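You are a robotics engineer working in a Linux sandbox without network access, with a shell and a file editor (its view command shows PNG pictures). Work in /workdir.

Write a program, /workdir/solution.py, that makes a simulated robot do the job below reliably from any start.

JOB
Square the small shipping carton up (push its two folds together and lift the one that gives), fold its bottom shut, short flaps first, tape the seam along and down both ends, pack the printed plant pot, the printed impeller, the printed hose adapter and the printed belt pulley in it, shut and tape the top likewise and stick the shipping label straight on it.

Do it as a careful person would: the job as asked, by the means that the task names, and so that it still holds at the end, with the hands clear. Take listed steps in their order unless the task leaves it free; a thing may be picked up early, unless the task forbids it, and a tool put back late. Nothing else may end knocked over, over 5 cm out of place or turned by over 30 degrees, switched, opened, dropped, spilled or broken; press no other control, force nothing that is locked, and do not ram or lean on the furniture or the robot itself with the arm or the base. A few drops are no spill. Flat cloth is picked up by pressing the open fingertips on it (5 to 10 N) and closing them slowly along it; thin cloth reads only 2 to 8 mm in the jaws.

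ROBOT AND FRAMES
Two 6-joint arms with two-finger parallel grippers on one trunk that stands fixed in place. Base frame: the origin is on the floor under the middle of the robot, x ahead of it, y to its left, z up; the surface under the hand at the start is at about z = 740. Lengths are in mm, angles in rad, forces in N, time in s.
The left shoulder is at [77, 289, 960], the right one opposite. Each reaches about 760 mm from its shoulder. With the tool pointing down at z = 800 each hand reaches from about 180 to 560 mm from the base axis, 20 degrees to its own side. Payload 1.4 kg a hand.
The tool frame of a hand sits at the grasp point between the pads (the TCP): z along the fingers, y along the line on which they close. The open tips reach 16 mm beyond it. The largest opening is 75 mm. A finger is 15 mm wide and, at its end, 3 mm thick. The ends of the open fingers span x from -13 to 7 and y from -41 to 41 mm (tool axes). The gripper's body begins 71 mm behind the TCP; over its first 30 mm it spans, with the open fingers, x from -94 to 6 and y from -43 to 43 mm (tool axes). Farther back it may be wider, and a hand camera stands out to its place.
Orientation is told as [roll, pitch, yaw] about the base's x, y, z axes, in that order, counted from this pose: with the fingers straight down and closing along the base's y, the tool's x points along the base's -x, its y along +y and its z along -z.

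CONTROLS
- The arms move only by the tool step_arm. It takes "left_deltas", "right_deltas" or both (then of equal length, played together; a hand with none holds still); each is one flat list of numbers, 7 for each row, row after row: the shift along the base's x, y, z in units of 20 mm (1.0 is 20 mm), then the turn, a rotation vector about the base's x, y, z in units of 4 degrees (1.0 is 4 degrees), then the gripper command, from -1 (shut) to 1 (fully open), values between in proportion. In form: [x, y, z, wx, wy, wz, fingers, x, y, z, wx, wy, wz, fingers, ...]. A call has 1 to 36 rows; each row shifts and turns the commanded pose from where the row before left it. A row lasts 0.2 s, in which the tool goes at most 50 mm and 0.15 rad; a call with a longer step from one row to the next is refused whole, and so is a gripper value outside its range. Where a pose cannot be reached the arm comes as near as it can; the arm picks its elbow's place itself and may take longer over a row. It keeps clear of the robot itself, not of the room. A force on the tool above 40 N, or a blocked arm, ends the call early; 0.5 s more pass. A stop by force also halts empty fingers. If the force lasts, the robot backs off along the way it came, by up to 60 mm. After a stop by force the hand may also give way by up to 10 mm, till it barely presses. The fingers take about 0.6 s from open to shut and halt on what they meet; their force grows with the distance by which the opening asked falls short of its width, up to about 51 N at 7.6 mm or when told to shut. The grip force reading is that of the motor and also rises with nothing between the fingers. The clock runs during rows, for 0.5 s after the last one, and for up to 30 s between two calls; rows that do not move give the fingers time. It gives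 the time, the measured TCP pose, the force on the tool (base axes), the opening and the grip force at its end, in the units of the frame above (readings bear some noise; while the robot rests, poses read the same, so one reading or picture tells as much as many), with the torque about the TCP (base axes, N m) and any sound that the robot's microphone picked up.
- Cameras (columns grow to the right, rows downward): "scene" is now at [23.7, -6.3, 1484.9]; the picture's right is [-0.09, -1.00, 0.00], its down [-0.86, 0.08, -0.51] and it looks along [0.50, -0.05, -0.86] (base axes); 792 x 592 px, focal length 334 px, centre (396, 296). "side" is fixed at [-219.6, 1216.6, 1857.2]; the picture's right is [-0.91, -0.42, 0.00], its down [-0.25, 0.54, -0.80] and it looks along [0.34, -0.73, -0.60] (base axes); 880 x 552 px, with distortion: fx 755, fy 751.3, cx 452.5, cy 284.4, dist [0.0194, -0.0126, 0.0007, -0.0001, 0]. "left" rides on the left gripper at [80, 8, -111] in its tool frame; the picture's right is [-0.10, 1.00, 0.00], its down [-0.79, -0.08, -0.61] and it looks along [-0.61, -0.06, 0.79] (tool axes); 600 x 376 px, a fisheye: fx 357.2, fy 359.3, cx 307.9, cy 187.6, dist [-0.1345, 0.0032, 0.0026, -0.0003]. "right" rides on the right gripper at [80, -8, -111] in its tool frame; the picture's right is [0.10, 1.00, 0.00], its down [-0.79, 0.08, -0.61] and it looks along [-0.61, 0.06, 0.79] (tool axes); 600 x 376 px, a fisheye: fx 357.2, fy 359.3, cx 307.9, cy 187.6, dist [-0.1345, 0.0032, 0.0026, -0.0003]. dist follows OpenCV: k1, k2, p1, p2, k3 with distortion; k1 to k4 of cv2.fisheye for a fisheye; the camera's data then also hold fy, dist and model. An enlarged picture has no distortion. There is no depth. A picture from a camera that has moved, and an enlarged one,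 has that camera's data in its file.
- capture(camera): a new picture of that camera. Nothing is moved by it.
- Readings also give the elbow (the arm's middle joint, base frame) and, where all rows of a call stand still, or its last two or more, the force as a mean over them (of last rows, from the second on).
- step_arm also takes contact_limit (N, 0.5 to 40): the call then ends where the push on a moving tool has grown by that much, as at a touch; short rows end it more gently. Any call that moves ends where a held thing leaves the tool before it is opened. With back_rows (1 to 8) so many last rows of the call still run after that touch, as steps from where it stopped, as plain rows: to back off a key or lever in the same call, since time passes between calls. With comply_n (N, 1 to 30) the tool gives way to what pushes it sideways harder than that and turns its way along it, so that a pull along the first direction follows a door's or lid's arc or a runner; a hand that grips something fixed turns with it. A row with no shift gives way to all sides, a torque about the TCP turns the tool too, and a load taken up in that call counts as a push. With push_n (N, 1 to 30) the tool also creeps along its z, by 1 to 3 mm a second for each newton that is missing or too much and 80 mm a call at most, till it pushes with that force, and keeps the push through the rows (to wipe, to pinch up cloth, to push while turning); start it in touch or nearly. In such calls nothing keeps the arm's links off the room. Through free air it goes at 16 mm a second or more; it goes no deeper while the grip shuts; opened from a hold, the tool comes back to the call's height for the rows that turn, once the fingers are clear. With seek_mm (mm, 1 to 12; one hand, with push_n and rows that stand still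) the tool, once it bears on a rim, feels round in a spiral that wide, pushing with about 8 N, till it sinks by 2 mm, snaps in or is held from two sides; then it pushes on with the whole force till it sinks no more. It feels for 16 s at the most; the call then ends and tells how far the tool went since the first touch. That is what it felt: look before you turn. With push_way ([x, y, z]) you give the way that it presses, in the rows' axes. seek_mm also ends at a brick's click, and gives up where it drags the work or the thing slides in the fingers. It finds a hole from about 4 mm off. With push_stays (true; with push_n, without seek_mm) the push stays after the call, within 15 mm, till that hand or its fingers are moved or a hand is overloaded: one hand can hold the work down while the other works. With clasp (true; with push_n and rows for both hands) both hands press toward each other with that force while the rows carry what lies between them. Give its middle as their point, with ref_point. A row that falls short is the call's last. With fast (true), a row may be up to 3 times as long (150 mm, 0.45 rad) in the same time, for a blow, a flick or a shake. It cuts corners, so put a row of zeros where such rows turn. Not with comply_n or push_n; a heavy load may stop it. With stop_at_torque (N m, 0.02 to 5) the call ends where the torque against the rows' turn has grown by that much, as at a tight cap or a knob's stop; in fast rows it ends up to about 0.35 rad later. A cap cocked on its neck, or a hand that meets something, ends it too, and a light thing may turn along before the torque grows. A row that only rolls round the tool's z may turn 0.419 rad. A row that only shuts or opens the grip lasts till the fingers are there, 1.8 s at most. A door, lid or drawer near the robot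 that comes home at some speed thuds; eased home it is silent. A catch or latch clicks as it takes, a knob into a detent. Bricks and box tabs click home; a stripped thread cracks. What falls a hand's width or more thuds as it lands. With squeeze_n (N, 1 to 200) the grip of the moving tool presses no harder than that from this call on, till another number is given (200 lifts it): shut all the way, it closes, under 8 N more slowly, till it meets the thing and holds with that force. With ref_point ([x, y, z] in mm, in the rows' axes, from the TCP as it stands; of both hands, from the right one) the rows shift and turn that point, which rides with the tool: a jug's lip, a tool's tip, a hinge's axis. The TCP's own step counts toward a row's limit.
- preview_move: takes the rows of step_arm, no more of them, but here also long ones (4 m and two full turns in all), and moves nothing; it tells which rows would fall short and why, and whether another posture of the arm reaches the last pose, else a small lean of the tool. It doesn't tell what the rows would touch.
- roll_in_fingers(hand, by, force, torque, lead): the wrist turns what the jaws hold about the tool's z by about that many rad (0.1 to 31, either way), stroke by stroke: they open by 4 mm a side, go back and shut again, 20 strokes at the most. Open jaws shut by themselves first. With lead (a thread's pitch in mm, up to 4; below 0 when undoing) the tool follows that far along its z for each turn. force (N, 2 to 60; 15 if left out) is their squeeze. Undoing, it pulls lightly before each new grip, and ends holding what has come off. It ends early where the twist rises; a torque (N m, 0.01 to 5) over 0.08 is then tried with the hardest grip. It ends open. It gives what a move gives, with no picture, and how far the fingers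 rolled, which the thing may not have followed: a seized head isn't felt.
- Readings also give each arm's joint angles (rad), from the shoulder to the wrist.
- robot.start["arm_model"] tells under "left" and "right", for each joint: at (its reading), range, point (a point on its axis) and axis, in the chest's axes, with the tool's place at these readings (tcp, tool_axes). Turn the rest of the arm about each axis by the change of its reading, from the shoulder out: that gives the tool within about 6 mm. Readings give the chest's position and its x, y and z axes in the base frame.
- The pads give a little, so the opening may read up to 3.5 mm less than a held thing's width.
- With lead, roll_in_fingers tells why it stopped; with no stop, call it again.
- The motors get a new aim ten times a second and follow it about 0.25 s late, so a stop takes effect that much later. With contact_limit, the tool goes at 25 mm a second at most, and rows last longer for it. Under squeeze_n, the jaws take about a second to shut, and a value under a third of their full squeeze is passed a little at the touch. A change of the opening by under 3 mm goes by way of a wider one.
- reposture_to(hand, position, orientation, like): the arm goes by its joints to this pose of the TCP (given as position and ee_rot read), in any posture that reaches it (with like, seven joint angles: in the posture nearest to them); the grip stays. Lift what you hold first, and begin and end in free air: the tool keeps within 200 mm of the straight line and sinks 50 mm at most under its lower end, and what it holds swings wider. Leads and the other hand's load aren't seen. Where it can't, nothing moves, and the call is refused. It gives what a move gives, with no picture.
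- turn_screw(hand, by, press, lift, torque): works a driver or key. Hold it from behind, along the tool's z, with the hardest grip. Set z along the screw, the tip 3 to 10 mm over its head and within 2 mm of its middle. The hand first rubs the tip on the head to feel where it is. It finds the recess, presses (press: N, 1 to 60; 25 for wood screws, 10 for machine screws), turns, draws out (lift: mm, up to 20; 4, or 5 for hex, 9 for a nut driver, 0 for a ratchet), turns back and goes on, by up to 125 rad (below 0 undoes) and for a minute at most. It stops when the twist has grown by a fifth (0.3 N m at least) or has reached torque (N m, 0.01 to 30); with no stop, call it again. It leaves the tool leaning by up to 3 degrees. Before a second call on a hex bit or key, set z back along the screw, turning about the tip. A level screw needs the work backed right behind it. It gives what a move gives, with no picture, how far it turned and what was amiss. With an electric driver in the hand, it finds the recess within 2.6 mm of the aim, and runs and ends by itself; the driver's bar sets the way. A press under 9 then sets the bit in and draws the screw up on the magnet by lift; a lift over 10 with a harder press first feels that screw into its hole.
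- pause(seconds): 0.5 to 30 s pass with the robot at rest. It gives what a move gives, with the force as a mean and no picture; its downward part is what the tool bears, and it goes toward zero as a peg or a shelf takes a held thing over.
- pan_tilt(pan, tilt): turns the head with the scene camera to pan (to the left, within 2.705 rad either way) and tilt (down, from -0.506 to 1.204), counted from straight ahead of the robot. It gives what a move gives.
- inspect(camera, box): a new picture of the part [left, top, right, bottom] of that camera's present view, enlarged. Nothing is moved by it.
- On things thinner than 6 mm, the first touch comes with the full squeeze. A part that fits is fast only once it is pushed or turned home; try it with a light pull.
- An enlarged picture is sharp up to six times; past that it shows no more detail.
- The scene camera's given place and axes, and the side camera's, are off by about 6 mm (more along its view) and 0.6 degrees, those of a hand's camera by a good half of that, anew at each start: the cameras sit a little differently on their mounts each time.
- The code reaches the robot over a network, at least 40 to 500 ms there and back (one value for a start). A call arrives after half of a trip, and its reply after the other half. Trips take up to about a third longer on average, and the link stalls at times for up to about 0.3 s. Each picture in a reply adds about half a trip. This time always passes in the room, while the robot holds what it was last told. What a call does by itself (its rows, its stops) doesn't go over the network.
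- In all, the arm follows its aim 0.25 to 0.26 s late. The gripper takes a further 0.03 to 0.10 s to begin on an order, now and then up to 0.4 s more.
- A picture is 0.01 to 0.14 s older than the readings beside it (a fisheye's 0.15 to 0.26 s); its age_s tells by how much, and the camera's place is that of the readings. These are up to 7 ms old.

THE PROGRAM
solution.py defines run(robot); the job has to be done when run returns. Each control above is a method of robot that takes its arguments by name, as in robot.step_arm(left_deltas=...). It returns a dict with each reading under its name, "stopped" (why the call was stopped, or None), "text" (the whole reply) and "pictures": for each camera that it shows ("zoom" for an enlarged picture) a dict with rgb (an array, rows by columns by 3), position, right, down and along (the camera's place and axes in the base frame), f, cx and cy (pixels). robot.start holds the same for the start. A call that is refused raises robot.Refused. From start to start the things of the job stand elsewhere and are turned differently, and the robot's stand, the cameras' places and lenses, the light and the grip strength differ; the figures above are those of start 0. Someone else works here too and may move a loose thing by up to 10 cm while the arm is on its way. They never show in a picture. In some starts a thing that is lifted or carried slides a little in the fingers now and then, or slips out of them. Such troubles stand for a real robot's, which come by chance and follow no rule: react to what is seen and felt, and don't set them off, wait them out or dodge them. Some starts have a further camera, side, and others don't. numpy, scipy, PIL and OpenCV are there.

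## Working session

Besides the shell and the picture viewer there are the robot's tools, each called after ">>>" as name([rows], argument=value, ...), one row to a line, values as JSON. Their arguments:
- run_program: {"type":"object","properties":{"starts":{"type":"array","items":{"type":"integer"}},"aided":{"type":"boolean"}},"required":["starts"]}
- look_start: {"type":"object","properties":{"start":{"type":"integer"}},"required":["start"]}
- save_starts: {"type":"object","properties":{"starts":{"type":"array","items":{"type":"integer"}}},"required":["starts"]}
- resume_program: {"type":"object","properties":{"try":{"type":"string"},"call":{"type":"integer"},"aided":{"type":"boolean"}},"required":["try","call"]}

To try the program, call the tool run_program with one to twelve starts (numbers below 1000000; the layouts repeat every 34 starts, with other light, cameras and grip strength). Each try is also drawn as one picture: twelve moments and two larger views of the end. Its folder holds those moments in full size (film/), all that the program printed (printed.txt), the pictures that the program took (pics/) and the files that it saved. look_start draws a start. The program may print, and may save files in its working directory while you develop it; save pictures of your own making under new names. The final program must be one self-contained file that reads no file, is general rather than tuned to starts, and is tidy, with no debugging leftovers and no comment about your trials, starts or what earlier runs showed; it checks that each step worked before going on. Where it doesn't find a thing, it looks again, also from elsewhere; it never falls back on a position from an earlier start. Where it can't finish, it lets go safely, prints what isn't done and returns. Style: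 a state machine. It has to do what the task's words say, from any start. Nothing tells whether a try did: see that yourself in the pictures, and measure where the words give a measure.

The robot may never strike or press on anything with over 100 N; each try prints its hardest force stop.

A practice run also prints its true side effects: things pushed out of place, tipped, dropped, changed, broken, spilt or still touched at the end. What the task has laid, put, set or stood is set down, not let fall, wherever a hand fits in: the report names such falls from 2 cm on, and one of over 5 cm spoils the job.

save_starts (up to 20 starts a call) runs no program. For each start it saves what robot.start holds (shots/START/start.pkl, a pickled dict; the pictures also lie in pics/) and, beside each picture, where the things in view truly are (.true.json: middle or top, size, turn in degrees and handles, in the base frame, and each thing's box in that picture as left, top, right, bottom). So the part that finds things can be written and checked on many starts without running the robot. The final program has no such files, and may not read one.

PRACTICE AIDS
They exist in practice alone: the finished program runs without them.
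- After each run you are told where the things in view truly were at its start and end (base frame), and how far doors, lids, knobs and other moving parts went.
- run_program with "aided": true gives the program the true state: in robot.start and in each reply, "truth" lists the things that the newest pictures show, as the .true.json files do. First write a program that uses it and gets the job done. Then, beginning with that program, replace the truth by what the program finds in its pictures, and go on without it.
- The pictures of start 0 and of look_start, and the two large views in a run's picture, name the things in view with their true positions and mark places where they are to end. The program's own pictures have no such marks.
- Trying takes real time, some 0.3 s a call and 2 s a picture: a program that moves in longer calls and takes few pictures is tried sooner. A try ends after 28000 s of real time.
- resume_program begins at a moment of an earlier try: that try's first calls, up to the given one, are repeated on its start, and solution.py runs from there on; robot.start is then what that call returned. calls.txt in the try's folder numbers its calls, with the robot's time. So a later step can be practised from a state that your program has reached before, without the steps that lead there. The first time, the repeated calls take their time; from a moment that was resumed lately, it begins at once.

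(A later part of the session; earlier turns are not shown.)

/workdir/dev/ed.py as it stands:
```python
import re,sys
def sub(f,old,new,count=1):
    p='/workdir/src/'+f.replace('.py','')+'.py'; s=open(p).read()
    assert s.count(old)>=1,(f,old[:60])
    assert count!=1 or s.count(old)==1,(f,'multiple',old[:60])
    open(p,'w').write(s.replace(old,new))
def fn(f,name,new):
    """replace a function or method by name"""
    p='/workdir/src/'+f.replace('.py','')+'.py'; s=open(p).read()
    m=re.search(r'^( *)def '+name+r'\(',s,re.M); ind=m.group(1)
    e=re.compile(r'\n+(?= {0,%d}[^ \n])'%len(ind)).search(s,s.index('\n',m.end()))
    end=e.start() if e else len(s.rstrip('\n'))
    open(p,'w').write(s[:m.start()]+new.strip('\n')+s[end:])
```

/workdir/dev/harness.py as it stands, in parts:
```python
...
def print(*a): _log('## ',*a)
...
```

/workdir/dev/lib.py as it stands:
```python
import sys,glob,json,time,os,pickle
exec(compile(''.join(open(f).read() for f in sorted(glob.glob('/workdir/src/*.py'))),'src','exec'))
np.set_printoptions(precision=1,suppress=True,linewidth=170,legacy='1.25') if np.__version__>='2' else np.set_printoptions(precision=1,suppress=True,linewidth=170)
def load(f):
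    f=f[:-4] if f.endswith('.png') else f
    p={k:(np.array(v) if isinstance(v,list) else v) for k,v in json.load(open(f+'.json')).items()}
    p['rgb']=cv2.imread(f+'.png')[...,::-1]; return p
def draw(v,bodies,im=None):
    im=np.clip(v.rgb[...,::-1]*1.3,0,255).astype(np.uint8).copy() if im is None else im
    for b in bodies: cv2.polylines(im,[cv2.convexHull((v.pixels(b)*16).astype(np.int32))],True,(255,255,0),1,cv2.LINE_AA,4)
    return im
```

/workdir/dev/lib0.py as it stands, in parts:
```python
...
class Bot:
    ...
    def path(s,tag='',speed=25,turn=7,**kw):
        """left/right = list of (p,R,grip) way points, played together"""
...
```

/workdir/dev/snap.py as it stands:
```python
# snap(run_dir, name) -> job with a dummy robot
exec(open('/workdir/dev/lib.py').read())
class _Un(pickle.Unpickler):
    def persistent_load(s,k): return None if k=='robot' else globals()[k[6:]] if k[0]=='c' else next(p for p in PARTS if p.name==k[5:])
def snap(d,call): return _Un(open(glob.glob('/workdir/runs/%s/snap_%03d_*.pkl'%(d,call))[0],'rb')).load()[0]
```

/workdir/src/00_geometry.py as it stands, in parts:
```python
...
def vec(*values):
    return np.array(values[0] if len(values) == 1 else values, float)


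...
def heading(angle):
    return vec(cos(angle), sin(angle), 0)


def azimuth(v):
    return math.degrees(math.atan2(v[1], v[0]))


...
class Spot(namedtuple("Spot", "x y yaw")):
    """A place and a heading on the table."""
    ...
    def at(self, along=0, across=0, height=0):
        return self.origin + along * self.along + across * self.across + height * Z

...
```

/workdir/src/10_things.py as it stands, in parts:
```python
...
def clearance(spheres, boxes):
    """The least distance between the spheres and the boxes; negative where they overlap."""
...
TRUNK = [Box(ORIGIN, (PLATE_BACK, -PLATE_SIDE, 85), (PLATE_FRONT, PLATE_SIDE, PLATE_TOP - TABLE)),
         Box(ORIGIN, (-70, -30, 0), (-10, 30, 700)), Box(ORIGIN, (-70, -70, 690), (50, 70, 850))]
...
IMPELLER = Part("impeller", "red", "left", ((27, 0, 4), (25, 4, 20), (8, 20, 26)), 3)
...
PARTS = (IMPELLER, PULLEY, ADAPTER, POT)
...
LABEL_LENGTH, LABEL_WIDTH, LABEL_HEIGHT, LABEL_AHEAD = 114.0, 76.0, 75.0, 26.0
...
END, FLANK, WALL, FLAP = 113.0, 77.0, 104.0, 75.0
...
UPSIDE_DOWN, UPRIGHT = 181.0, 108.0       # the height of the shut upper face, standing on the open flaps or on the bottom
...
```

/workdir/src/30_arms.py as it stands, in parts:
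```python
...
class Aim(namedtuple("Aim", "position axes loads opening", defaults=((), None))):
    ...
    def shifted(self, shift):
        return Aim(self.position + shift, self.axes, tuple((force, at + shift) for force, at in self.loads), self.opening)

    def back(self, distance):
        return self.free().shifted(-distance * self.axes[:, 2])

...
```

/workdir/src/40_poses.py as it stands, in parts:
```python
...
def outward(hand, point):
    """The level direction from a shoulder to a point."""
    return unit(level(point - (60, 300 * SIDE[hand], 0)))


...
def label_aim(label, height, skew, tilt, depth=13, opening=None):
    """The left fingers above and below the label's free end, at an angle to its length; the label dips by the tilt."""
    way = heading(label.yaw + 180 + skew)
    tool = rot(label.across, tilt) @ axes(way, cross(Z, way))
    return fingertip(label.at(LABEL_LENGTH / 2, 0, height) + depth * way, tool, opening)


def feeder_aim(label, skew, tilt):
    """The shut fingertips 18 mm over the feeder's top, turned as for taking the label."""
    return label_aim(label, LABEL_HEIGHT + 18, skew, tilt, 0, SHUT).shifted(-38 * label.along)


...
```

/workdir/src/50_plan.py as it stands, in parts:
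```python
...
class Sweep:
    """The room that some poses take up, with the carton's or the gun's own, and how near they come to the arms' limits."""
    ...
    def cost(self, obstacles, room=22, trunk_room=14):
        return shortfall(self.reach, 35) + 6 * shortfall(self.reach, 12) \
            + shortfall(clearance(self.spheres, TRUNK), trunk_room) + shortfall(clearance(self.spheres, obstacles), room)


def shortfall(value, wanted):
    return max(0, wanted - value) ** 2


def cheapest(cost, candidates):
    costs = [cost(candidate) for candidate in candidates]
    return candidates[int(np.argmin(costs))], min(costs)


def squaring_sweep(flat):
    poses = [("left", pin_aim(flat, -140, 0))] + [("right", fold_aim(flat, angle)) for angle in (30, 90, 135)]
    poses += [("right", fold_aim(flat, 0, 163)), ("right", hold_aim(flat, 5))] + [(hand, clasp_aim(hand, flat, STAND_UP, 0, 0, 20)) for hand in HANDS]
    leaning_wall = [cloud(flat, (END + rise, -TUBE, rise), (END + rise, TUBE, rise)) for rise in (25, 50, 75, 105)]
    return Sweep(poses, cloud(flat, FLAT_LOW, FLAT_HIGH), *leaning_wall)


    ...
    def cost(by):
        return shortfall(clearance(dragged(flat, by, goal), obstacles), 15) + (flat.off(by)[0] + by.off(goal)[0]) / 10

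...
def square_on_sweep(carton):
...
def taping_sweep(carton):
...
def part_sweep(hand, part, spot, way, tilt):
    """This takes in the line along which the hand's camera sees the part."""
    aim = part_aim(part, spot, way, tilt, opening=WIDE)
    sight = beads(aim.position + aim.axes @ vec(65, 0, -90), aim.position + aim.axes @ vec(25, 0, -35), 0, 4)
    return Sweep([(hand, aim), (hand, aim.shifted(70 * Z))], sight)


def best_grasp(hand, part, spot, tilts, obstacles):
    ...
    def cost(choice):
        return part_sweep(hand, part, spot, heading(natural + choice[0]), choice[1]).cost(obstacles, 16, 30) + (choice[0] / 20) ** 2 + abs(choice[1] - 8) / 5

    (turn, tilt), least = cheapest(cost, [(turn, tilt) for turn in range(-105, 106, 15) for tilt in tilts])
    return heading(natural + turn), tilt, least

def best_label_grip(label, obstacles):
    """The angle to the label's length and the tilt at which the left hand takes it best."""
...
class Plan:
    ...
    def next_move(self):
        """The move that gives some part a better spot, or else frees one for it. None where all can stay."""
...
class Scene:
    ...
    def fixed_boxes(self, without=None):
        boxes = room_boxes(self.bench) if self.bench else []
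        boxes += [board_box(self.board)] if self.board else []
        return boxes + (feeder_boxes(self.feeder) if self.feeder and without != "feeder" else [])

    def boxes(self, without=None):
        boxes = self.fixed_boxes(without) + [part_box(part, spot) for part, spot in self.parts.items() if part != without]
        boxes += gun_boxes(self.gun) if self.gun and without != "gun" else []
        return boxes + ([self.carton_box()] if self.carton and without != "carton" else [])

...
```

View /workdir/view/a.png

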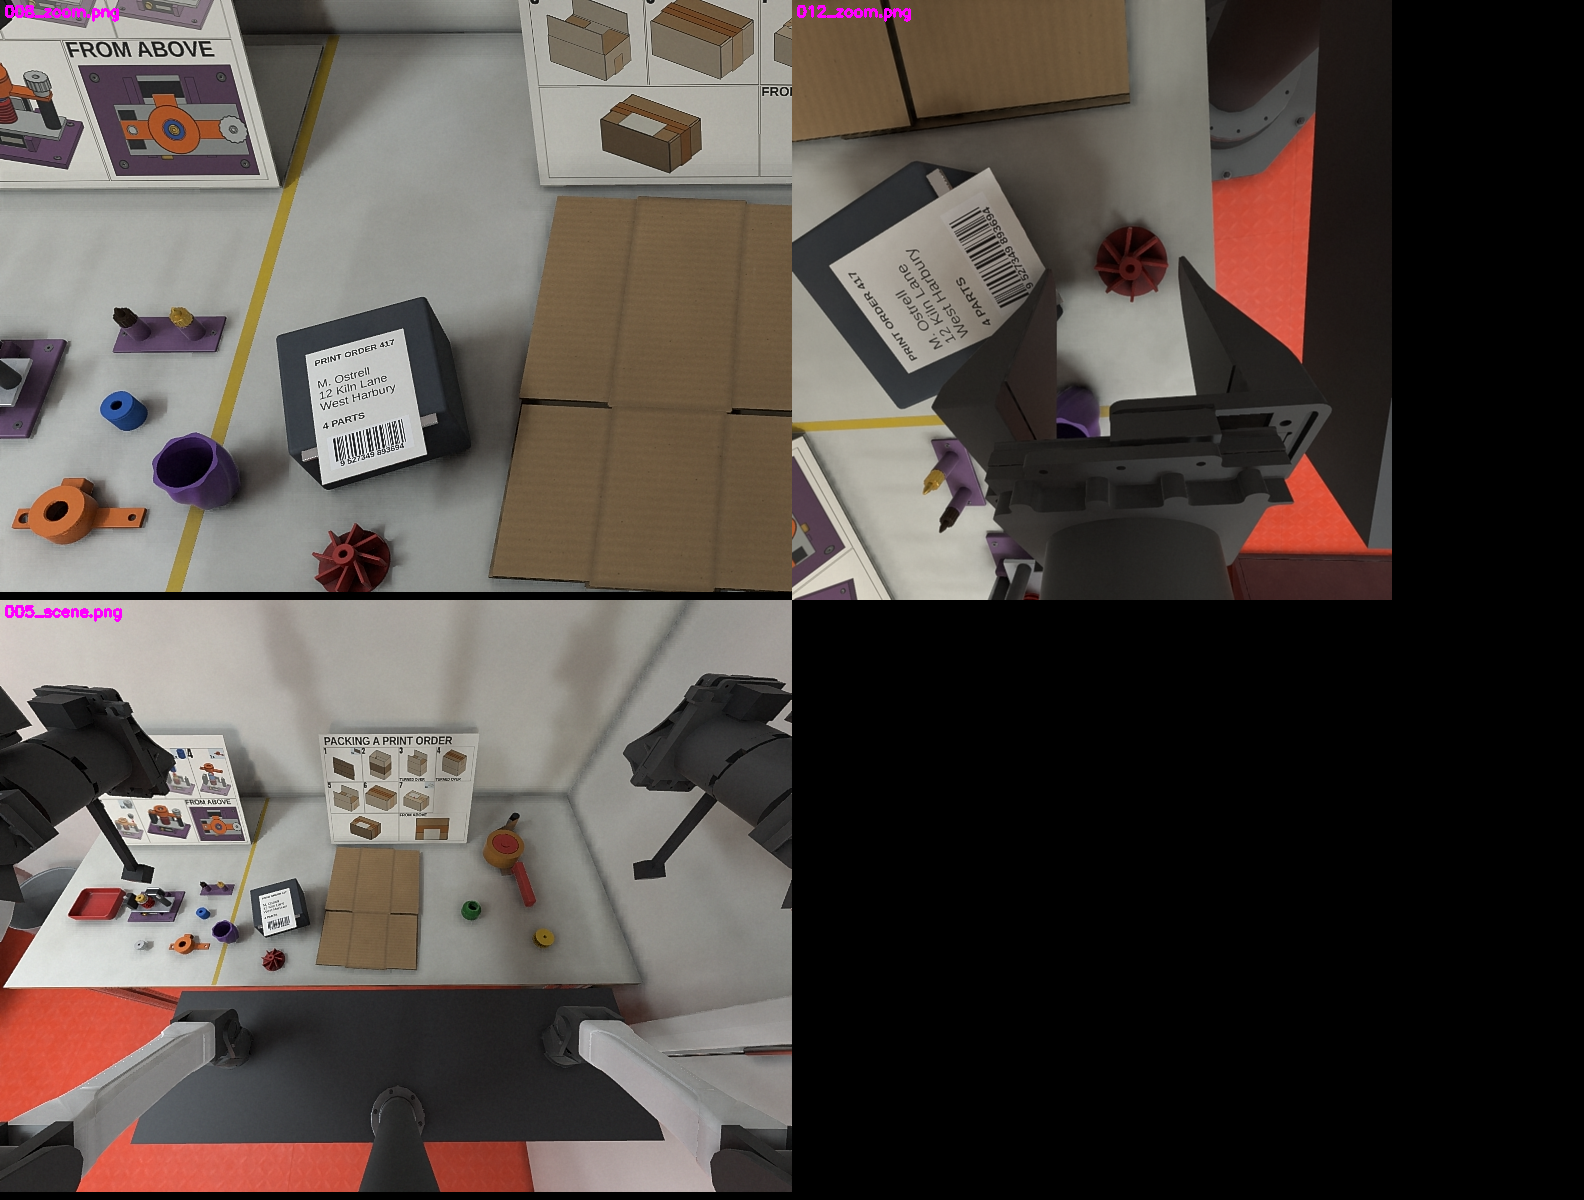

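```bash
cd /workdir && sed -n '124,250p' src/50_plan.py; grep -n "def part_aim" -A12 src/40_poses.py; python3 - <<'EOF'
exec(open('/workdir/dev/snap.py').read())
j=snap('123_start35',8); sc=j.scene
part=IMPELLER if 'IMPELLER' in globals() else PARTS[0]; spot=sc.parts[part]
print(j.plan.next_move())
nat=azimuth(outward('left',spot.origin)); print(nat)
for turn in range(-180,180,15):
    o=f'{turn:5d} '
    for tilt in (-35,-20,0,8,25):
        s=part_sweep('left',part,spot,heading(nat+turn),tilt)
        o+=f'| t{tilt:3d} r{s.reach:4.0f} T{clearance(s.spheres,TRUNK):4.0f} O{clearance(s.spheres,sc.boxes(part)):4.0f} '
    print(o)
EOF
```

```text
class Plan:
    """Stations for squaring the carton, for two-handed work and for taping, and a spot for laying the gun down in between.

    The stations keep clear of a spot of the gun. If that is where it lies, it stays there till the carton is squared.
    """

    def __init__(self, scene, gun):
        self.scene, self.gun_stays = scene, gun == scene.gun
        self.avoided = gun_boxes(gun) if gun else []
        self.fixed = scene.fixed_boxes()
        self.parts = [part_box(part, spot) for part, spot in scene.parts.items()]
        self.grips = (best_gun_grip([scene.gun], self.fixed), REVERSED_GRIP)
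        self.square_on = self.station(self.square_on_cost, Spot(425, 0, SQUARE_ON))
        self.taping = self.station(self.taping_cost, Spot(450, -80, ASLANT))
        self.squaring = self.station(self.squaring_cost, scene.carton._replace(yaw=SQUARE_ON))
        if self.squaring_cost(scene.carton) < self.squaring_cost(self.squaring) + 60:
            self.squaring = scene.carton
        turned = [cloud(self.square_on.towards(self.taping, share), (-END, -FLANK, 0), (END, FLANK, 10)) for share in (.3, .6)]
        route = drag_route(scene.carton, self.squaring, self.fixed)
        self.later = np.vstack([square_on_sweep(self.square_on).spheres, taping_sweep(self.taping).spheres, *turned])
        self.work = np.vstack([squaring_sweep(self.squaring).spheres, dragged(scene.carton, *route), self.later])
        self.parking = self.parking_spot(self.later if self.gun_stays else self.work)
        self.avoided = gun_boxes(scene.gun if self.gun_stays else self.parking)
        self.busy = np.vstack([self.work, gun_sweep(self.parking, self.grips).spheres, gun_sweep(scene.gun, self.grips[:1]).spheres])

    def cost(self):
        """This takes in what the parts will cost once room has been made."""
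        found = dict(self.scene.parts)
        for move in islice(iter(self.next_move, None), MOST_MOVES):
            self.scene.parts[move.part] = move.spot
        cost = sum(self.part_cost(part, spot) for part, spot in self.scene.parts.items())
        self.scene.parts = found
        cost += self.square_on_cost(self.square_on) + self.taping_cost(self.taping) + self.squaring_cost(self.squaring)
        if self.gun_stays:
            return cost + self.parking_cost(self.parking, self.later) + 30 * shortfall(clearance(self.work, self.avoided), 10) + 200
        return cost + self.parking_cost(self.parking, self.work)

    def inland(self, point):
        """How far a point lies behind the table's front edge."""
        return (point - self.scene.bench.origin) @ self.scene.bench.along

    def in_the_way(self, spheres, room=14):
        return sum(120 for box in self.parts if clearance(spheres, [box]) < room)

    def station_cost(self, sweep, spot, inland):
        return sweep.cost(self.fixed) + shortfall(clearance(sweep.spheres, self.avoided), 22) + self.in_the_way(sweep.spheres) \
            + 3 * shortfall(self.inland(spot.origin), inland)

    def square_on_cost(self, carton):
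        return self.station_cost(square_on_sweep(carton), carton, FLANK + 15)

    def taping_cost(self, carton):
        return self.station_cost(taping_sweep(carton), carton, 130)

    def squaring_cost(self, flat):
        return self.station_cost(squaring_sweep(flat), flat, 135) + shortfall(8, abs(wrap(flat.yaw - SQUARE_ON)))

    @staticmethod
    def station(cost_of, liked):
        def cost(spot):
            return cost_of(spot) + (spot.off(liked)[0] / 12) ** 2

        best = cheapest(cost, [Spot(x, y, liked.yaw) for x in range(390, 520, 30) for y in range(-180, 121, 40)])[0]
        return cheapest(cost, [Spot(best.x + x, best.y + y, liked.yaw) for x in range(-20, 21, 8) for y in range(-20, 21, 10)])[0]

    def parking_cost(self, gun, work):
        if min(self.inland(gun.at(along)) for along in (-130, 130)) < 25 or clearance(gun.put(GUN_SPHERES + vec(0, 0, GUN_HALF, 0)), self.fixed) < 5:
            return 1e6
        sweep = gun_sweep(gun, self.grips)
        carton = Box(self.taping, (-END, -FLANK, 0), (END, FLANK, UPSIDE_DOWN))
        room = clearance(work, gun_boxes(gun))
        tightest = min(room, clearance(sweep.spheres, self.fixed))
        return sweep.cost(self.fixed + [carton]) + self.in_the_way(sweep.spheres, 28) + shortfall(room, 22) + 30 * shortfall(tightest, 8)

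    def parking_spot(self, work):
        def cost(gun):
            return self.parking_cost(gun, work)

        spots = [Spot(x, y, yaw) for x in range(260, 621, 45) for y in range(-540, -259, 45) for yaw in (*range(-130, -50, 15), *range(45, 125, 15))]
        return cheapest(cost, [Spot(good.x + x, good.y + y, good.yaw + yaw) for good in sorted(spots, key=cost)[:4]
                               for x in range(-24, 25, 12) for y in range(-24, 25, 12) for yaw in (-7, 0, 7)])[0]

    def part_cost(self, part, spot):
        """How badly a part at a spot hinders the work, or is out of reach when its turn comes."""
        others = [part_box(other, at) for other, at in self.scene.parts.items() if PARTS.index(other) > PARTS.index(part)]
        carton = Box(self.square_on, (-END - 35, -FLANK, 0), (END + 35, FLANK, UPSIDE_DOWN))
        grasp = best_grasp(part.hand, part, spot, (SLOTS[part].tilt,), self.fixed + others + gun_boxes(self.parking) + [carton])[2]
        return grasp + 4 * shortfall(clearance(self.busy, [part_box(part, spot)]), 16)

    def next_move(self):
        """The move that gives some part a better spot, or else frees one for it. None where all can stay."""
        parts, move = self.scene.parts, next(filter(None, map(self.better_spot, PARTS)), None)
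        for part, other in permutations(PARTS, 2):
            if not move and part.hand == other.hand and self.part_cost(part, parts[part]) > 600:
                spot = parts.pop(other)
                wanted = self.better_spot(part)
                parts[other] = spot
                if wanted and wanted.spot.off(spot)[0] < 75:
                    move = self.better_spot(other, [part_box(part, wanted.spot)])
        return move

    def better_spot(self, part, reserved=()):
        """The move of a part that hinders the work or stands in some reserved boxes. None where it can stay."""
        spot, bench = self.scene.parts[part], self.scene.bench
        present = self.part_cost(part, spot) + 400 * len(reserved)
        if present < 200:
            return None
        now = self.scene.boxes(without=part)
        grasps = {hand: best_grasp(hand, part, spot, TILTS, now) for hand in HANDS}
        hand = min(HANDS, key=lambda side: grasps[side][2] + 400 * (side != part.hand))
        spots = [Spot(*bench.at(ahead, right)[:2], 0) for ahead in range(42, 400, 28) for right in range(20, 960, 28)]
        spots = [s for s in spots if clearance(np.r_[s.at(0, 0, 20), 27][None], [*now, *reserved]) > 14
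                 and all(190 < norm(level(s.origin - (60, 300 * SIDE[side], 0))) < (560 if side == part.hand else 645) for side in (hand, part.hand))]
        spots = sorted(spots, key=lambda s: 4 * shortfall(clearance(self.busy, [part_box(part, s)]), 25) + s.off(spot)[0] / 10)[:36]
        if not spots:
            return None
        later = {s: self.part_cost(part, s) + s.off(spot)[0] / 10 for s in spots}
        picking = {tilt: best_grasp(hand, part, spot, (tilt,), now)[2] - grasps[hand][2] for tilt in (grasps[hand][1], SLOTS[part].tilt)}
        move, cost = cheapest(lambda move: picking[move.tilt] + best_grasp(hand, part, move.spot, (move.tilt,), now)[2] + later[move.spot],
                              [Move(hand, part, s, tilt) for s in sorted(spots, key=later.get)[:16] for tilt in picking])
        return move if cost < .8 * present else None


class Scene:
    """Where the things are, as last seen or left."""

156:def part_aim(part, spot, way, tilt, height=0, opening=None):
157-    """The fingers round a part, the tool leaning along a way with its camera trailing."""
158-    return Aim(spot.at(0, 0, height + part.grip + TIP * cos(tilt)), axes(leaning(way, tilt), -way), (), opening)
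159-
160-
161-def part_burden(part, tilt):
162-    radius, height = part_size(part)
163-    down = vec(sin(tilt), 0, cos(tilt))
164-    return Burden(np.r_[down * (part.grip + TIP * cos(tilt) - height / 2), radius + 3][None], 0, np.zeros(3))
165-
166-
167-TILTS = (-20, 8, 20, 35, 47)              # beyond these, the hand or its camera would meet the table
168-
Move(hand='left', part=Part(name='impeller', colour='red', hand='left', drums=((27, 0, 4), (25, 4, 20), (8, 20, 26)), grip=3), spot=Spot(x=519.0694266626803, y=394.48781470861707, yaw=0), tilt=-20)
1.4698649988075134
 -180 | t-35 r-217 T -58 O  12 | t-20 r-217 T -23 O  20 | t  0 r-217 T   8 O   0 | t  8 r-217 T  20 O  -6 | t 25 r-217 T  47 O -12 
 -165 | t-35 r -96 T -53 O  28 | t-20 r-122 T -20 O  20 | t  0 r-150 T   4 O   3 | t  8 r-159 T  14 O   3 | t 25 r-175 T  36 O -15 
 -150 | t-35 r -10 T -39 O  18 | t-20 r -37 T -15 O  21 | t  0 r -85 T   2 O  13 | t  8 r-101 T   9 O   7 | t 25 r-133 T  29 O  -7 
 -135 | t-35 r  28 T -22 O   5 | t-20 r  28 T  -7 O  11 | t  0 r -23 T   4 O   8 | t  8 r -45 T  10 O   2 | t 25 r -88 T  25 O -10 
 -120 | t-35 r  65 T   2 O  -6 | t-20 r  55 T   4 O   4 | t  0 r  35 T  11 O  -3 | t  8 r  11 T  15 O  -8 | t 25 r -41 T  26 O -17 
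 -105 | t-35 r 101 T  19 O  -6 | t-20 r  81 T  21 O  -4 | t  0 r  75 T  24 O -12 | t  8 r  65 T  26 O -16 | t 25 r  10 T  31 O -17 
  -90 | t-35 r 134 T  42 O  -8 | t-20 r 106 T  42 O -13 | t  0 r  84 T  42 O -19 | t  8 r  81 T  41 O -20 | t 25 r  64 T  41 O -19 
  -75 | t-35 r 126 T  57 O  -8 | t-20 r 128 T  54 O -13 | t  0 r  93 T  50 O -19 | t  8 r  83 T  48 O -21 | t 25 r  73 T  44 O -21 
  -60 | t-35 r 104 T  65 O -24 | t-20 r 137 T  64 O -23 | t  0 r 101 T  42 O -16 | t  8 r  85 T  35 O -21 | t 25 r  59 T  21 O -17 
  -45 | t-35 r  87 T  68 O -39 | t-20 r 126 T  58 O -40 | t  0 r 107 T  26 O -16 | t  8 r  87 T  15 O -17 | t 25 r  47 T  -3 O  -5 
  -30 | t-35 r  75 T  66 O -54 | t-20 r 117 T  52 O -45 | t  0 r 112 T  14 O -16 | t  8 r  88 T   1 O -12 | t 25 r  38 T -22 O  -1 
  -15 | t-35 r  67 T  65 O -55 | t-20 r 112 T  49 O -38 | t  0 r 116 T   6 O -16 | t  8 r  89 T  -8 O  -7 | t 25 r  32 T -23 O   8 
    0 | t-35 r  65 T  65 O -55 | t-20 r 110 T  48 O -26 | t  0 r 117 T   4 O -18 | t  8 r  89 T -11 O  -9 | t 25 r  30 T -23 O   9 
   15 | t-35 r  67 T  65 O -55 | t-20 r 112 T  49 O -41 | t  0 r 116 T   7 O -16 | t  8 r  89 T  -7 O -10 | t 25 r  32 T -23 O   5 
   30 | t-35 r  75 T  66 O -39 | t-20 r 117 T  53 O -45 | t  0 r 112 T  16 O -16 | t  8 r  88 T   3 O -21 | t 25 r  38 T -18 O  -7 
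   45 | t-35 r  87 T  68 O -34 | t-20 r 126 T  59 O -36 | t  0 r 107 T  29 O -16 | t  8 r  87 T  19 O -21 | t 25 r  47 T   1 O -17 
   60 | t-35 r 104 T  65 O -28 | t-20 r 137 T  62 O -24 | t  0 r 101 T  46 O -16 | t  8 r  85 T  39 O -19 | t 25 r  59 T  27 O -21 
   75 | t-35 r 126 T  54 O -19 | t-20 r 128 T  52 O -13 | t  0 r  93 T  49 O -19 | t  8 r  83 T  47 O -18 | t 25 r  73 T  44 O -20 
   90 | t-35 r 134 T  37 O  -6 | t-20 r 106 T  37 O  -6 | t  0 r  84 T  38 O -16 | t  8 r  81 T  38 O -20 | t 25 r  64 T  39 O -17 
  105 | t-35 r 101 T  16 O  -7 | t-20 r  81 T  17 O  -4 | t  0 r  75 T  21 O  -4 | t  8 r  65 T  24 O -10 | t 25 r  10 T  30 O -17 
  120 | t-35 r  65 T  -1 O   3 | t-20 r  55 T   1 O   5 | t  0 r  35 T   9 O   4 | t  8 r  11 T  14 O   2 | t 25 r -41 T  26 O -11 
  135 | t-35 r  28 T -25 O  13 | t-20 r  28 T  -8 O  15 | t  0 r -23 T   3 O  13 | t  8 r -45 T   9 O   8 | t 25 r -88 T  26 O -10 
  150 | t-35 r -10 T -42 O  22 | t-20 r -37 T -16 O  24 | t  0 r -85 T   2 O  11 | t  8 r-101 T  10 O   5 | t 25 r-133 T  30 O -12 
  165 | t-35 r -96 T -55 O  31 | t-20 r-122 T -21 O  22 | t  0 r-150 T   5 O   4 | t  8 r-159 T  16 O  -2 | t 25 r-175 T  38 O -12 
```

```bash
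cd /workdir && cat > /tmp/e.py <<'EOF'
import sys
sys.path.insert(0,'/workdir/dev')
from ed import *
sub('50_plan', '''        return part_sweep(hand, part, spot, heading(natural + choice[0]), choice[1]).cost(obstacles, 16, 30) + (choice[0] / 20) ** 2 + abs(choice[1] - 8) / 5

    (turn, tilt), least = cheapest(cost, [(turn, tilt) for turn in range(-105, 106, 15) for tilt in tilts])
''', '''        sweep = part_sweep(hand, part, spot, heading(natural + choice[0]), choice[1])
        return sweep.cost(obstacles, 16, 30) + 10 * shortfall(clearance(sweep.spheres, obstacles), 4) + (choice[0] / 20) ** 2 + abs(choice[1] - 8) / 5

    (turn, tilt), least = cheapest(cost, [(turn, tilt) for turn in range(-120, 121, 15) for tilt in tilts])
''')
EOF
cp -r src /tmp/src_bak; cat dev/pl2.py; python3 - <<'EOF'
exec(open('/workdir/dev/snap.py').read())
j=snap('123_start35',8); sc=j.scene; p=j.plan
fd=sc.feeder; label=Spot(*fd.at(LABEL_AHEAD)[:2],fd.yaw)
sc.parts={}; sc.carton=p.taping; sc.carton_size=(vec(-END,-FLANK,0),vec(END,FLANK,UPRIGHT))
ch=best_label_grip(label,sc.boxes('feeder')); print(ch)
grip = label_aim(label, LABEL_HEIGHT, *ch, opening=36)
for aim in (feeder_aim(label, *ch), grip, grip.back(40), grip.shifted(70 * label.along + 60 * Z),grip.shifted(85 * label.along + 130 * Z)):
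    s=Sweep([('left',aim)]); print(aim.tip, round(s.reach), round(clearance(s.spheres,TRUNK)), round(clearance(s.spheres,sc.boxes('feeder'))))
for n,s in (('squaring',squaring_sweep(p.squaring)),('square_on',square_on_sweep(p.square_on)),('taping',taping_sweep(p.taping))):
    print(n, round(s.reach), round(clearance(s.spheres,TRUNK)), round(clearance(s.spheres,sc.fixed_boxes())))
print(TRUNK)
EOF
grep -n "def arm_spheres" -B22 -A22 src/30_arms.py | cut -c1-190
```

```text
exec(open('/workdir/dev/lib.py').read())
import time
from multiprocessing import Pool
I=lambda v:','.join('%d'%x for x in v)
def one(f):
    d=pickle.load(open('/workdir/runs/%s/scene.pkl'%f,'rb')); sc=Scene()
    for k in ('bench','board','feeder','gun','carton'): setattr(sc,k,d[k] and Spot(*d[k]))
    sc.parts={p:Spot(*d['parts'][p.name]) for p in PARTS}
    t=time.time(); pl=best_plan(sc); o='%s %.0fs%s sq %s on %s tp %s pk %s |'%(f,time.time()-t,' LATE'*pl.gun_stays,I(pl.squaring),I(pl.square_on),I(pl.taping),I(pl.parking))
    for h,p,s,tl in islice(iter(pl.next_move,None),9):
        w,tl,gc=best_grasp(h,p,sc.parts[p],(tl,),sc.boxes(p)); sc.parts[p]=s; o+=' %s>%s(t%d g%d)@%s'%(p.name[:3],h[0],tl,gc,I(s[:2]))
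    for p in PARTS:
        c=pl.part_cost(p,sc.parts[p])
        if c>200: o+=' !%s%d@%s'%(p.name[:3],c,I(sc.parts[p][:2]))
    return o
with Pool(2) as p: print('\n'.join(p.map(one,sys.argv[1:])))
(35, 40)
[345.7 287.7 833. ] 106 71 65
[317.4 286.1 815. ] 110 38 74
[300.9 256.4 836.1] 118 35 76
[251.1 263.8 875. ] 90 27 132
[236.9 259.1 945. ] 23 63 180
squaring 52 38 18
square_on 18 58 0
taping 42 24 31
[<__main__.Box object at 0x7f94f7f23e00>, <__main__.Box object at 0x7f94f7386fd0>, <__main__.Box object at 0x7f94f7387110>]
74-    shoulder = base + 20 * out
75-    elbow = shoulder + UPPER_ARM * (math.sin(q[1]) * out + math.cos(q[1]) * Z)
76-    forward, over = math.cos(fore) * out - math.sin(fore) * Z, math.sin(fore) * out + math.cos(fore) * Z
77-    knuckle = elbow + 245 * forward + 60 * over
78-    straight, up = math.cos(pitch) * out - math.sin(pitch) * Z, math.sin(pitch) * out + math.cos(pitch) * Z
79-    wrist = knuckle + 74 * straight
80-    yaw, roll = side * (q[4] - math.pi / 2), -side * q[5]
81-    z = math.cos(yaw) * straight + math.sin(yaw) * left
82-    y = math.cos(yaw) * left - math.sin(yaw) * straight
83-    x, y = math.sin(roll) * y - math.cos(roll) * up, math.cos(roll) * y + math.sin(roll) * up
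84-    tool = Aim(wrist + 166.3 * z + 44 * x, np.column_stack([x, y, z]))
85-    points, turns = vec(base, shoulder, elbow, knuckle, wrist, wrist), vec(-side * Z, left, left, left, side * up, -side * z)
86-    return tool, points, turns, elbow + 50 * forward + 60 * over
87-
88-
89-def hand_spheres(opening):
90-    fingers = [(x, side * (opening / 2 + y), z, r) for side in (1, -1) for x, y, z, r in
91-               ((-3, 0, 8, 8), (-12, 2, -12, 13), (-8, 8, -45, 15), (-40, 11, -42, 15), (-72, 12, -58, 17))]
92-    return np.vstack([beads((-44, 0, -166), (-44, 0, -105), 32, 3), beads((10, 0, -110), (62, 0, -112), 10, 4), [(80, 0, -113, 22)],
93-                      [(x, y, -86, 23) for x in (-75, -44, -12) for y in (-24, 24)], fingers])
94-
95-
96:def arm_spheres(hand, q, opening=SHUT, burden=None):
97-    """Spheres round an arm, from the shoulder out, its hand and what that carries."""
98-    tool, (_, shoulder, elbow, knuckle, wrist, _), turns, forearm = links(hand, q)
99-    share = np.arange(6)[:, None] / 5
100-    centres = np.vstack([shoulder + share[1:] * (elbow - shoulder), forearm + share * (knuckle - forearm),
101-                         (knuckle + wrist) / 2, wrist, wrist + 50 * SIDE[hand] * turns[4]])
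102-    held = HAND_SPHERES[round(opening / 5)]
103-    held = held.copy() if burden is None else np.vstack([held, burden.spheres])
104-    held[:, :3] = tool.position + held[:, :3] @ tool.axes.T
105-    return np.vstack([np.column_stack([centres, ARM_RADII]), held])
106-
107-
108-ARM_RADII = vec([36, 36, 36, 40, 42] + [38] * 6 + [40, 33, 34])
109-HAND_SPHERES = [hand_spheres(opening) for opening in range(0, 80, 5)]
110-
111-
112-def within_reach(hand, aim):
113-    """The aim, leaning about its fingertips as far as the wrist's range asks for, and rolled a little if need be."""
114-    for _ in range(5):
115-        q = joints(hand, aim)[0]
116-        pitch, _, roll = (q - np.clip(q, LOWEST + .025, HIGHEST - .025))[3:]
117-        excess = vec(.5 * pitch, 0, roll * (abs(roll) < .15))
118-        if norm(excess) < .0015:
```

```bash
cd /workdir && nproc && sed -i 's/with Pool(2)/with Pool(os.cpu_count())/' dev/pl2.py && R="123_start35 123_start40 123_start47 123_start46 123_start59 123_start64 119_start18 119_start9" && (time python3 dev/pl2.py $R) 2>&1 | grep -v "^$\|user\|sys" ; python3 /tmp/e.py; sed -i 's/^TILTS = (-20, 8, 20, 35, 47)   /TILTS = (-20, -5, 8, 20, 35, 47)/' src/40_poses.py; (time python3 dev/pl2.py $R) 2>&1 | grep -v "^$\|user\|sys"
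```

```text
2
123_start35 20s sq 476,-110,90 on 416,-50,90 tp 446,-80,139 pk 248,-393,-100 | imp>l(t-20 g517)@519,394 bel>r(t8 g0)@408,-445 hos>r(t8 g0)@493,-473
123_start40 10s sq 424,90,90 on 416,-30,90 tp 402,-130,139 pk 350,-462,-130 | hos>r(t8 g9)@464,-473
123_start47 19s sq 462,-80,90 on 408,20,90 tp 446,-80,139 pk 497,-519,-115 | imp>l(t47 g581)@339,293 hos>r(t8 g5)@339,-518 pla>l(t15 g1)@507,321
123_start46 17s sq 484,60,90 on 438,-20,90 tp 484,-50,139 pk 530,-372,-107 | hos>r(t8 g14)@391,-283 bel>r(t40 g105)@391,-423 hos>r(t8 g0)@419,-339
123_start59 19s sq 446,-130,90 on 394,0,90 tp 416,-110,139 pk 461,-552,-130 | imp>l(t8 g0)@289,181 hos>r(t8 g0)@289,-546 pla>l(t8 g0)@401,321
123_start64 16s sq 498,-20,90 on 424,-30,90 tp 446,-80,139 pk 326,-384,-92 | bel>r(t8 g0)@477,-417 hos>r(t16 g1)@533,-473 pla>l(t47 g27)@477,366
119_start18 11s sq 468,30,90 on 416,-30,90 tp 446,-80,139 pk 530,-405,-107 | hos>r(t8 g2)@337,-278 pla>l(t15 g3)@451,365
119_start9 13s sq 446,-90,90 on 408,-70,90 tp 446,-80,139 pk 473,-507,-130 | hos>r(t-20 g18)@267,-439
real	1m13.663s
123_start35 21s sq 476,-110,90 on 416,-50,90 tp 446,-80,139 pk 248,-393,-100 | imp>l(t-5 g675)@519,366 bel>r(t8 g0)@408,-445 hos>r(t8 g0)@493,-473
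123_start40 10s sq 424,90,90 on 416,-30,90 tp 402,-130,139 pk 350,-462,-130 | hos>r(t8 g9)@464,-473
123_start47 20s sq 462,-80,90 on 408,20,90 tp 446,-80,139 pk 497,-519,-115 | imp>l(t47 g787)@339,293 hos>r(t8 g5)@339,-518 pla>l(t15 g1)@507,321
123_start46 19s sq 484,60,90 on 438,-20,90 tp 484,-50,139 pk 530,-372,-107 | hos>r(t8 g14)@391,-283 bel>r(t40 g105)@391,-423 hos>r(t8 g0)@419,-339
123_start59 22s sq 446,-130,90 on 394,0,90 tp 416,-110,139 pk 461,-552,-130 | imp>l(t8 g0)@289,181 hos>r(t8 g0)@289,-546 pla>l(t8 g0)@401,321
123_start64 22s sq 498,-20,90 on 424,-30,90 tp 446,-80,139 pk 326,-384,-92 | bel>r(t8 g0)@477,-417 hos>r(t16 g1)@533,-473 pla>l(t47 g27)@477,366
119_start18 14s sq 468,30,90 on 416,-30,90 tp 446,-80,139 pk 530,-405,-107 | hos>r(t8 g2)@337,-278 pla>l(t15 g3)@451,365
119_start9 16s sq 446,-90,90 on 408,-70,90 tp 446,-80,139 pk 473,-507,-130 | hos>r(t-20 g18)@267,-439
real	1m30.640s
```

```bash
cd /workdir && grep -B14 -A12 "^##  pack: the move ended early: stopped in row 2" runs/123_start59/log.txt | cut -c1-200; echo; grep -B10 -A3 "^##  make_room" runs/123_start47/log.txt | cut -c1-160;  grep -B12 "^##  crease" runs/123_start47/log.txt | cut -c1-200
```

```text
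   > fit_carton #365 392,-10,84 [-25.] q1.00 | C 469,-17,792 y-96.0 t90 in 393,-9,748 bt=-10 bw=90 ft=-10 lb=100 lt=-16 lw=89 rb=100 rt=-16 rw=89
#366 780s spread:819 spr |l 398,128,887 e6,-11,-2 F2,-6,2 w0.0 |r 390,-130,891 e-5,3,1 F-7,2,0 w0.0
#368 786s spread:822 spr |l 392,96,961 e-1,0,0 F-8,5,-4 w0.0 |r 396,-87,963 e1,3,2 F-6,-5,-3 w0.0
#369 789s spread:824 tra |l 394,301,1218 e0,1,-2 F1,-1,2 w0.0 |r 394,-295,1222 e0,5,2 F1,1,5 w0.0
== pack call 369
   > fit_carton #370 394,-2,89 [ 18.5 -10.1] q0.96 | C 471,-3,792 y-91.0 t90 in 395,-2,748 lt=-6 rt=-5
#371 797s reach_roun:249 tra |l 298,173,808 e3,-1,-1 F5,-2,-1 w75.1
   > refine_part #373 impeller 284,172,0 from 289,182,0 | 283,176,753 y41.0 t0
#374 800s reach_roun:262 rea |l 293,166,764 e2,-2,-2 F-1,0,3 w75.1
#375 801s reach_roun:263 tou |l 292,166,755 e1,-2,-1 F0,-1,2 w75.1
#376 802s reach_roun:263 tou |l 292,166,743 e1,-1,-1 F0,1,0 w75.1
#377 803s reach_roun:263 tou |l 291,166,736 e1,-2,3 F-4,7,18 w74.8
   ! stopped in row 2 (left hand): the force on the tool passed its limit at 50 N (the readings are from after the stop); the commanded pose is now the measured one
#378 805s reach_roun:263 tou |l 290,165,736 e0,0,0 F0,2,-2 w74.8
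##  pack: the move ended early: stopped in row 2 (left hand): the force on the tool passed its limit at 50 N (the readings are from after the stop); the commanded pose is now the measured one
== recover call 378
#380 808s draw_back:120 dra |l 286,173,787 e-1,2,-1 F0,0,-4 w75.1
#381 814s let_go:101 tra |l 396,300,1215 e2,0,-5 F-1,-2,-4 w75.1
   > resync left 2,0,-5 -> 0,0,0 time_s: 814.8 left_position: [378.3, 299.9, 1223.8] left_ee_
#383 815s let_go:101 tra |r 393,-301,1219 e-1,-1,0 F0,2,2 w0.0
   > resync right -1,-1,0 -> -1,0,0 time_s: 816.6 left_position: [378.3, 300.0, 1223.7] left_ee_
#385 817s let_go:107 tra |l 394,300,1220 e0,0,0 F0,0,1 w75.1 |r 393,-300,1220 e-1,0,0 F1,-1,0 w0.0
== pack call 386
   > fit_carton #387 394,-2,89 [  8.4 -10. ] q0.96 | C 471,-3,792 y-91.0 t90 in 395,-2,748 lt=-6 rt=-5
#388 822s reach_roun:249 tra |l 289,166,810 e2,2,1 F0,2,2 w75.1
   > refine_part #390 impeller 283,172,0 from 282,173,0 | 283,176,753 y41.0 t0
#391 824s reach_roun:262 rea |l 286,165,767 e-1,2,1 F1,0,3 w75.1

== survey call 0
#1 3s survey:208 tra |l 394,298,1219 e0,-2,-1 F0,-1,0 w0.0 |r 395,-300,1220 e1,0,0 F2,1,6 w0.0
   > find_flat #5 440,21,101 | 438,21,742 y-80.0 t0
   > find_gun #6 646,-435,-11 | None
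   > find_gun #7 646,-435,-11 | None
   > find_label #8 581,215,-112 | 581,215,815 y-23.0 t0
plan 462,-80,90 408,20,90 446,-80,139 497,-519,-115 bench 298,342,0 board 729,-99,1 mount [-3.8 -4.4 -1.  -0.2 -0.3  0.9]
== make_room call 8
#9 39s reach_roun:249 tra |l 643,-35,812 e0,2,3 F-15,10,1 w65.1
   > refine_part #11 impeller 653,-55,0 from 632,-30,0 | 641,-32,753 y-125.0 t0
##  make_room: the left hand cannot reach [653. -55. 820.]
== recover call 11
#13 45s draw_back:120 dra |l 635,-31,862 e-2,1,-4 F3,0,-2 w65.1
#14 50s let_go:101 tra |l 395,300,1220 e1,0,0 F2,-1,2 w65.1
--
#61 117s set_down:301 tou |r 342,-523,757 e1,-3,11 F-1,0,8 w49.1
#62 118s set_down:301 tou |r 342,-523,757 e1,-3,16 F0,1,9 w49.1
#63 119s set_down:302 set |r 341,-522,758 e0,-3,0 F3,-2,-2 w49.1
#64 120s set_down:305 fin |r 341,-521,757 e0,-1,-1 F2,-2,-1 w61.1
   > parts [('plan', '398,216,764', 0), ('impe', '333,259,753', 0), ('hose', '343,-519,759', 0), ('belt', '387,-452,751', 0)] C 438,21,742 y-80.0 t0 in 394,13,8
#66 122s stand_part:241 sta |r 340,-519,816 e-1,1,-5 F2,-2,-3 w61.1
#67 125s set_aside:232 tra |r 395,-304,1215 e1,-4,-5 F-1,-2,-3 w61.1
== make_room call 67
#68 129s reach_roun:249 tra |l 410,215,832 e4,-1,4 F1,1,1 w75.0
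   > refine_part #70 plant pot 354,185,0 from 402,218,0 | 344,199,764 y56.0 t0
##  make_room: the plant pot was not under the hand
== recover call 70
#72 135s draw_back:120 dra |l 407,216,884 e0,0,-3 F-6,2,-4 w75.0
#73 138s let_go:101 tra |l 393,300,1220 e-1,0,0 F1,0,-1 w75.0
#454 890s set_down:305 fin |l 408,-3,797 e1,0,-1 F-9,8,0 w63.0
   > parts [('plan', '390,34,769', 79), ('impe', '436,-7,760', 7), ('hose', '452,48,766', 7), ('belt', '410,95,759', 0)] C 509,21,792 y-90.0 t90 in 432,21,748 bb=90 bt=-12
#456 893s pack:860 pac |l 440,-7,963 e2,-1,-6 F1,-1,-3 w63.0
#457 897s pack:861 tra |l 394,298,1220 e0,-2,0 F2,-2,2 w63.0
== pack call 457
== crease_short_flaps call 457
   > fit_carton #458 432,22,90 [ 2.4 -4.4] q0.96 | C 509,21,792 y-90.0 t90 in 432,21,748 bt=-12 ft=-4 lt=-14 lw=89 rt=-9
#459 902s crease_sho:572 tra |l 434,185,880 e2,3,3 F3,2,0 w0.0 |r 434,-143,876 e2,-3,-2 F0,0,0 w0.0
   > fit_carton #460 432,22,90 [] q0.96 | C 509,21,792 y-90.0 t90 in 432,21,748 bt=-12 ft=-4 lb=90 lt=-14 lw=89 rb=90 rt=-9 rw=89
#461 904s crease_sho:575 cre |l 434,167,880 e1,3,-2 F3,1,-1 w0.0 |r 434,-93,837 e2,0,1 F-3,-1,1 w0.0
#462 907s crease_sho:578 cre |l 432,114,873 e-1,15,-7 F-9,7,-1 w0.0
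#463 909s crease_sho:578 cre |l 433,115,840 e1,35,8 F-6,9,8 w0.0
##  crease_short_flaps: a short flap did not give
```

```bash
cd /workdir && for d in runs/12[23]_start*; do l=$(grep "> parts" $d/log.txt | tail -1 | grep -oE "\('[a-z]+', '[-0-9,]+', [0-9]+\)" | sed -E "s/\('([a-z]+)', '[-0-9]+,[-0-9]+,([0-9]+)', ([0-9]+)\)/\1 z\2 t\3/" | sort | tr '\n' ' '); echo "$(basename $d) $l"; done; grep -n "SLOTS = " -B8 -A8 src/40_poses.py | cut -c1-200
```

```text
122_start34 belt z759 t1 hose z767 t1 impe z761 t1 plan z767 t0 
122_start35 
122_start36 belt z758 t0 hose z766 t7 impe z760 t0 plan z770 t6 
122_start40 belt z751 t0 hose z759 t0 impe z753 t0 plan z764 t0 
122_start47 belt z751 t0 hose z759 t0 impe z753 t0 plan z764 t0 
122_start49 belt z758 t0 hose z765 t5 impe z761 t0 plan z768 t0 
122_start50 belt z758 t0 hose z765 t7 impe z761 t0 plan z768 t0 
122_start51 belt z758 t0 hose z766 t0 impe z764 t5 plan z768 t0 
122_start56 belt z758 t0 hose z765 t6 impe z760 t0 plan z768 t0 
122_start60 belt z758 t0 hose z765 t5 impe z760 t0 plan z769 t2 
122_start61 belt z758 t0 hose z765 t6 impe z762 t3 plan z768 t0 
122_start62 belt z760 t2 hose z766 t8 impe z764 t5 plan z768 t0 
123_start35 
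123_start37 belt z759 t1 hose z766 t9 impe z761 t1 plan z770 t7 
123_start40 belt z758 t0 hose z766 t6 impe z761 t0 plan z768 t0 
123_start46 belt z758 t0 hose z766 t7 impe z760 t0 plan z770 t6 
123_start47 belt z759 t0 hose z766 t7 impe z760 t7 plan z769 t79 
123_start58 belt z758 t0 hose z765 t5 impe z761 t1 plan z768 t0 
123_start59 belt z759 t1 hose z766 t8 impe z761 t1 plan z770 t8 
123_start63 belt z763 t7 hose z771 t22 impe z766 t7 plan z768 t1 
123_start64 belt z758 t0 hose z765 t5 impe z763 t3 plan z768 t79 
123_start65 belt z758 t0 hose z766 t7 impe z761 t1 plan z768 t0 
123_start66 belt z759 t1 hose z767 t10 impe z761 t2 plan z771 t9 
123_start67 belt z759 t1 hose z766 t8 impe z761 t1 plan z771 t10 
164-    return Burden(np.r_[down * (part.grip + TIP * cos(tilt) - height / 2), radius + 3][None], 0, np.zeros(3))
165-
166-
167-TILTS = (-20, -5, 8, 20, 35, 47)           # beyond these, the hand or its camera would meet the table
168-
169-# Where each part goes in the carton, how far the tool leans so that the hand fits in, where the hand enters, and at
170-# what height it moves aside. The places are a little too far out: the hand then nudges the carton, and so is at its wall.
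171-Slot = namedtuple("Slot", "along across tilt entry height")
172:SLOTS = {IMPELLER: Slot(-84, 24, 40, -60, 26), PULLEY: Slot(84, -24, 40, 61, 26),
173-         ADAPTER: Slot(33, 25, 16, 25, 42), POT: Slot(-20, -25, 15, -17, 52)}
174-FLOOR = 7.0
175-
176-
177-def slot_aim(part, carton, along, across, height):
178-    """The hand with a part, so high over the carton's floor. High up it leans more, which lengthens its reach."""
179-    tilt = max(SLOTS[part].tilt, np.interp(height, (52, 75, 120, 200), (15, 21, 30, 42)))
180-    return part_aim(part, Spot(*carton.at(along, across)[:2], 0), -SIDE[part.hand] * carton.along, tilt, FLOOR + height)
```

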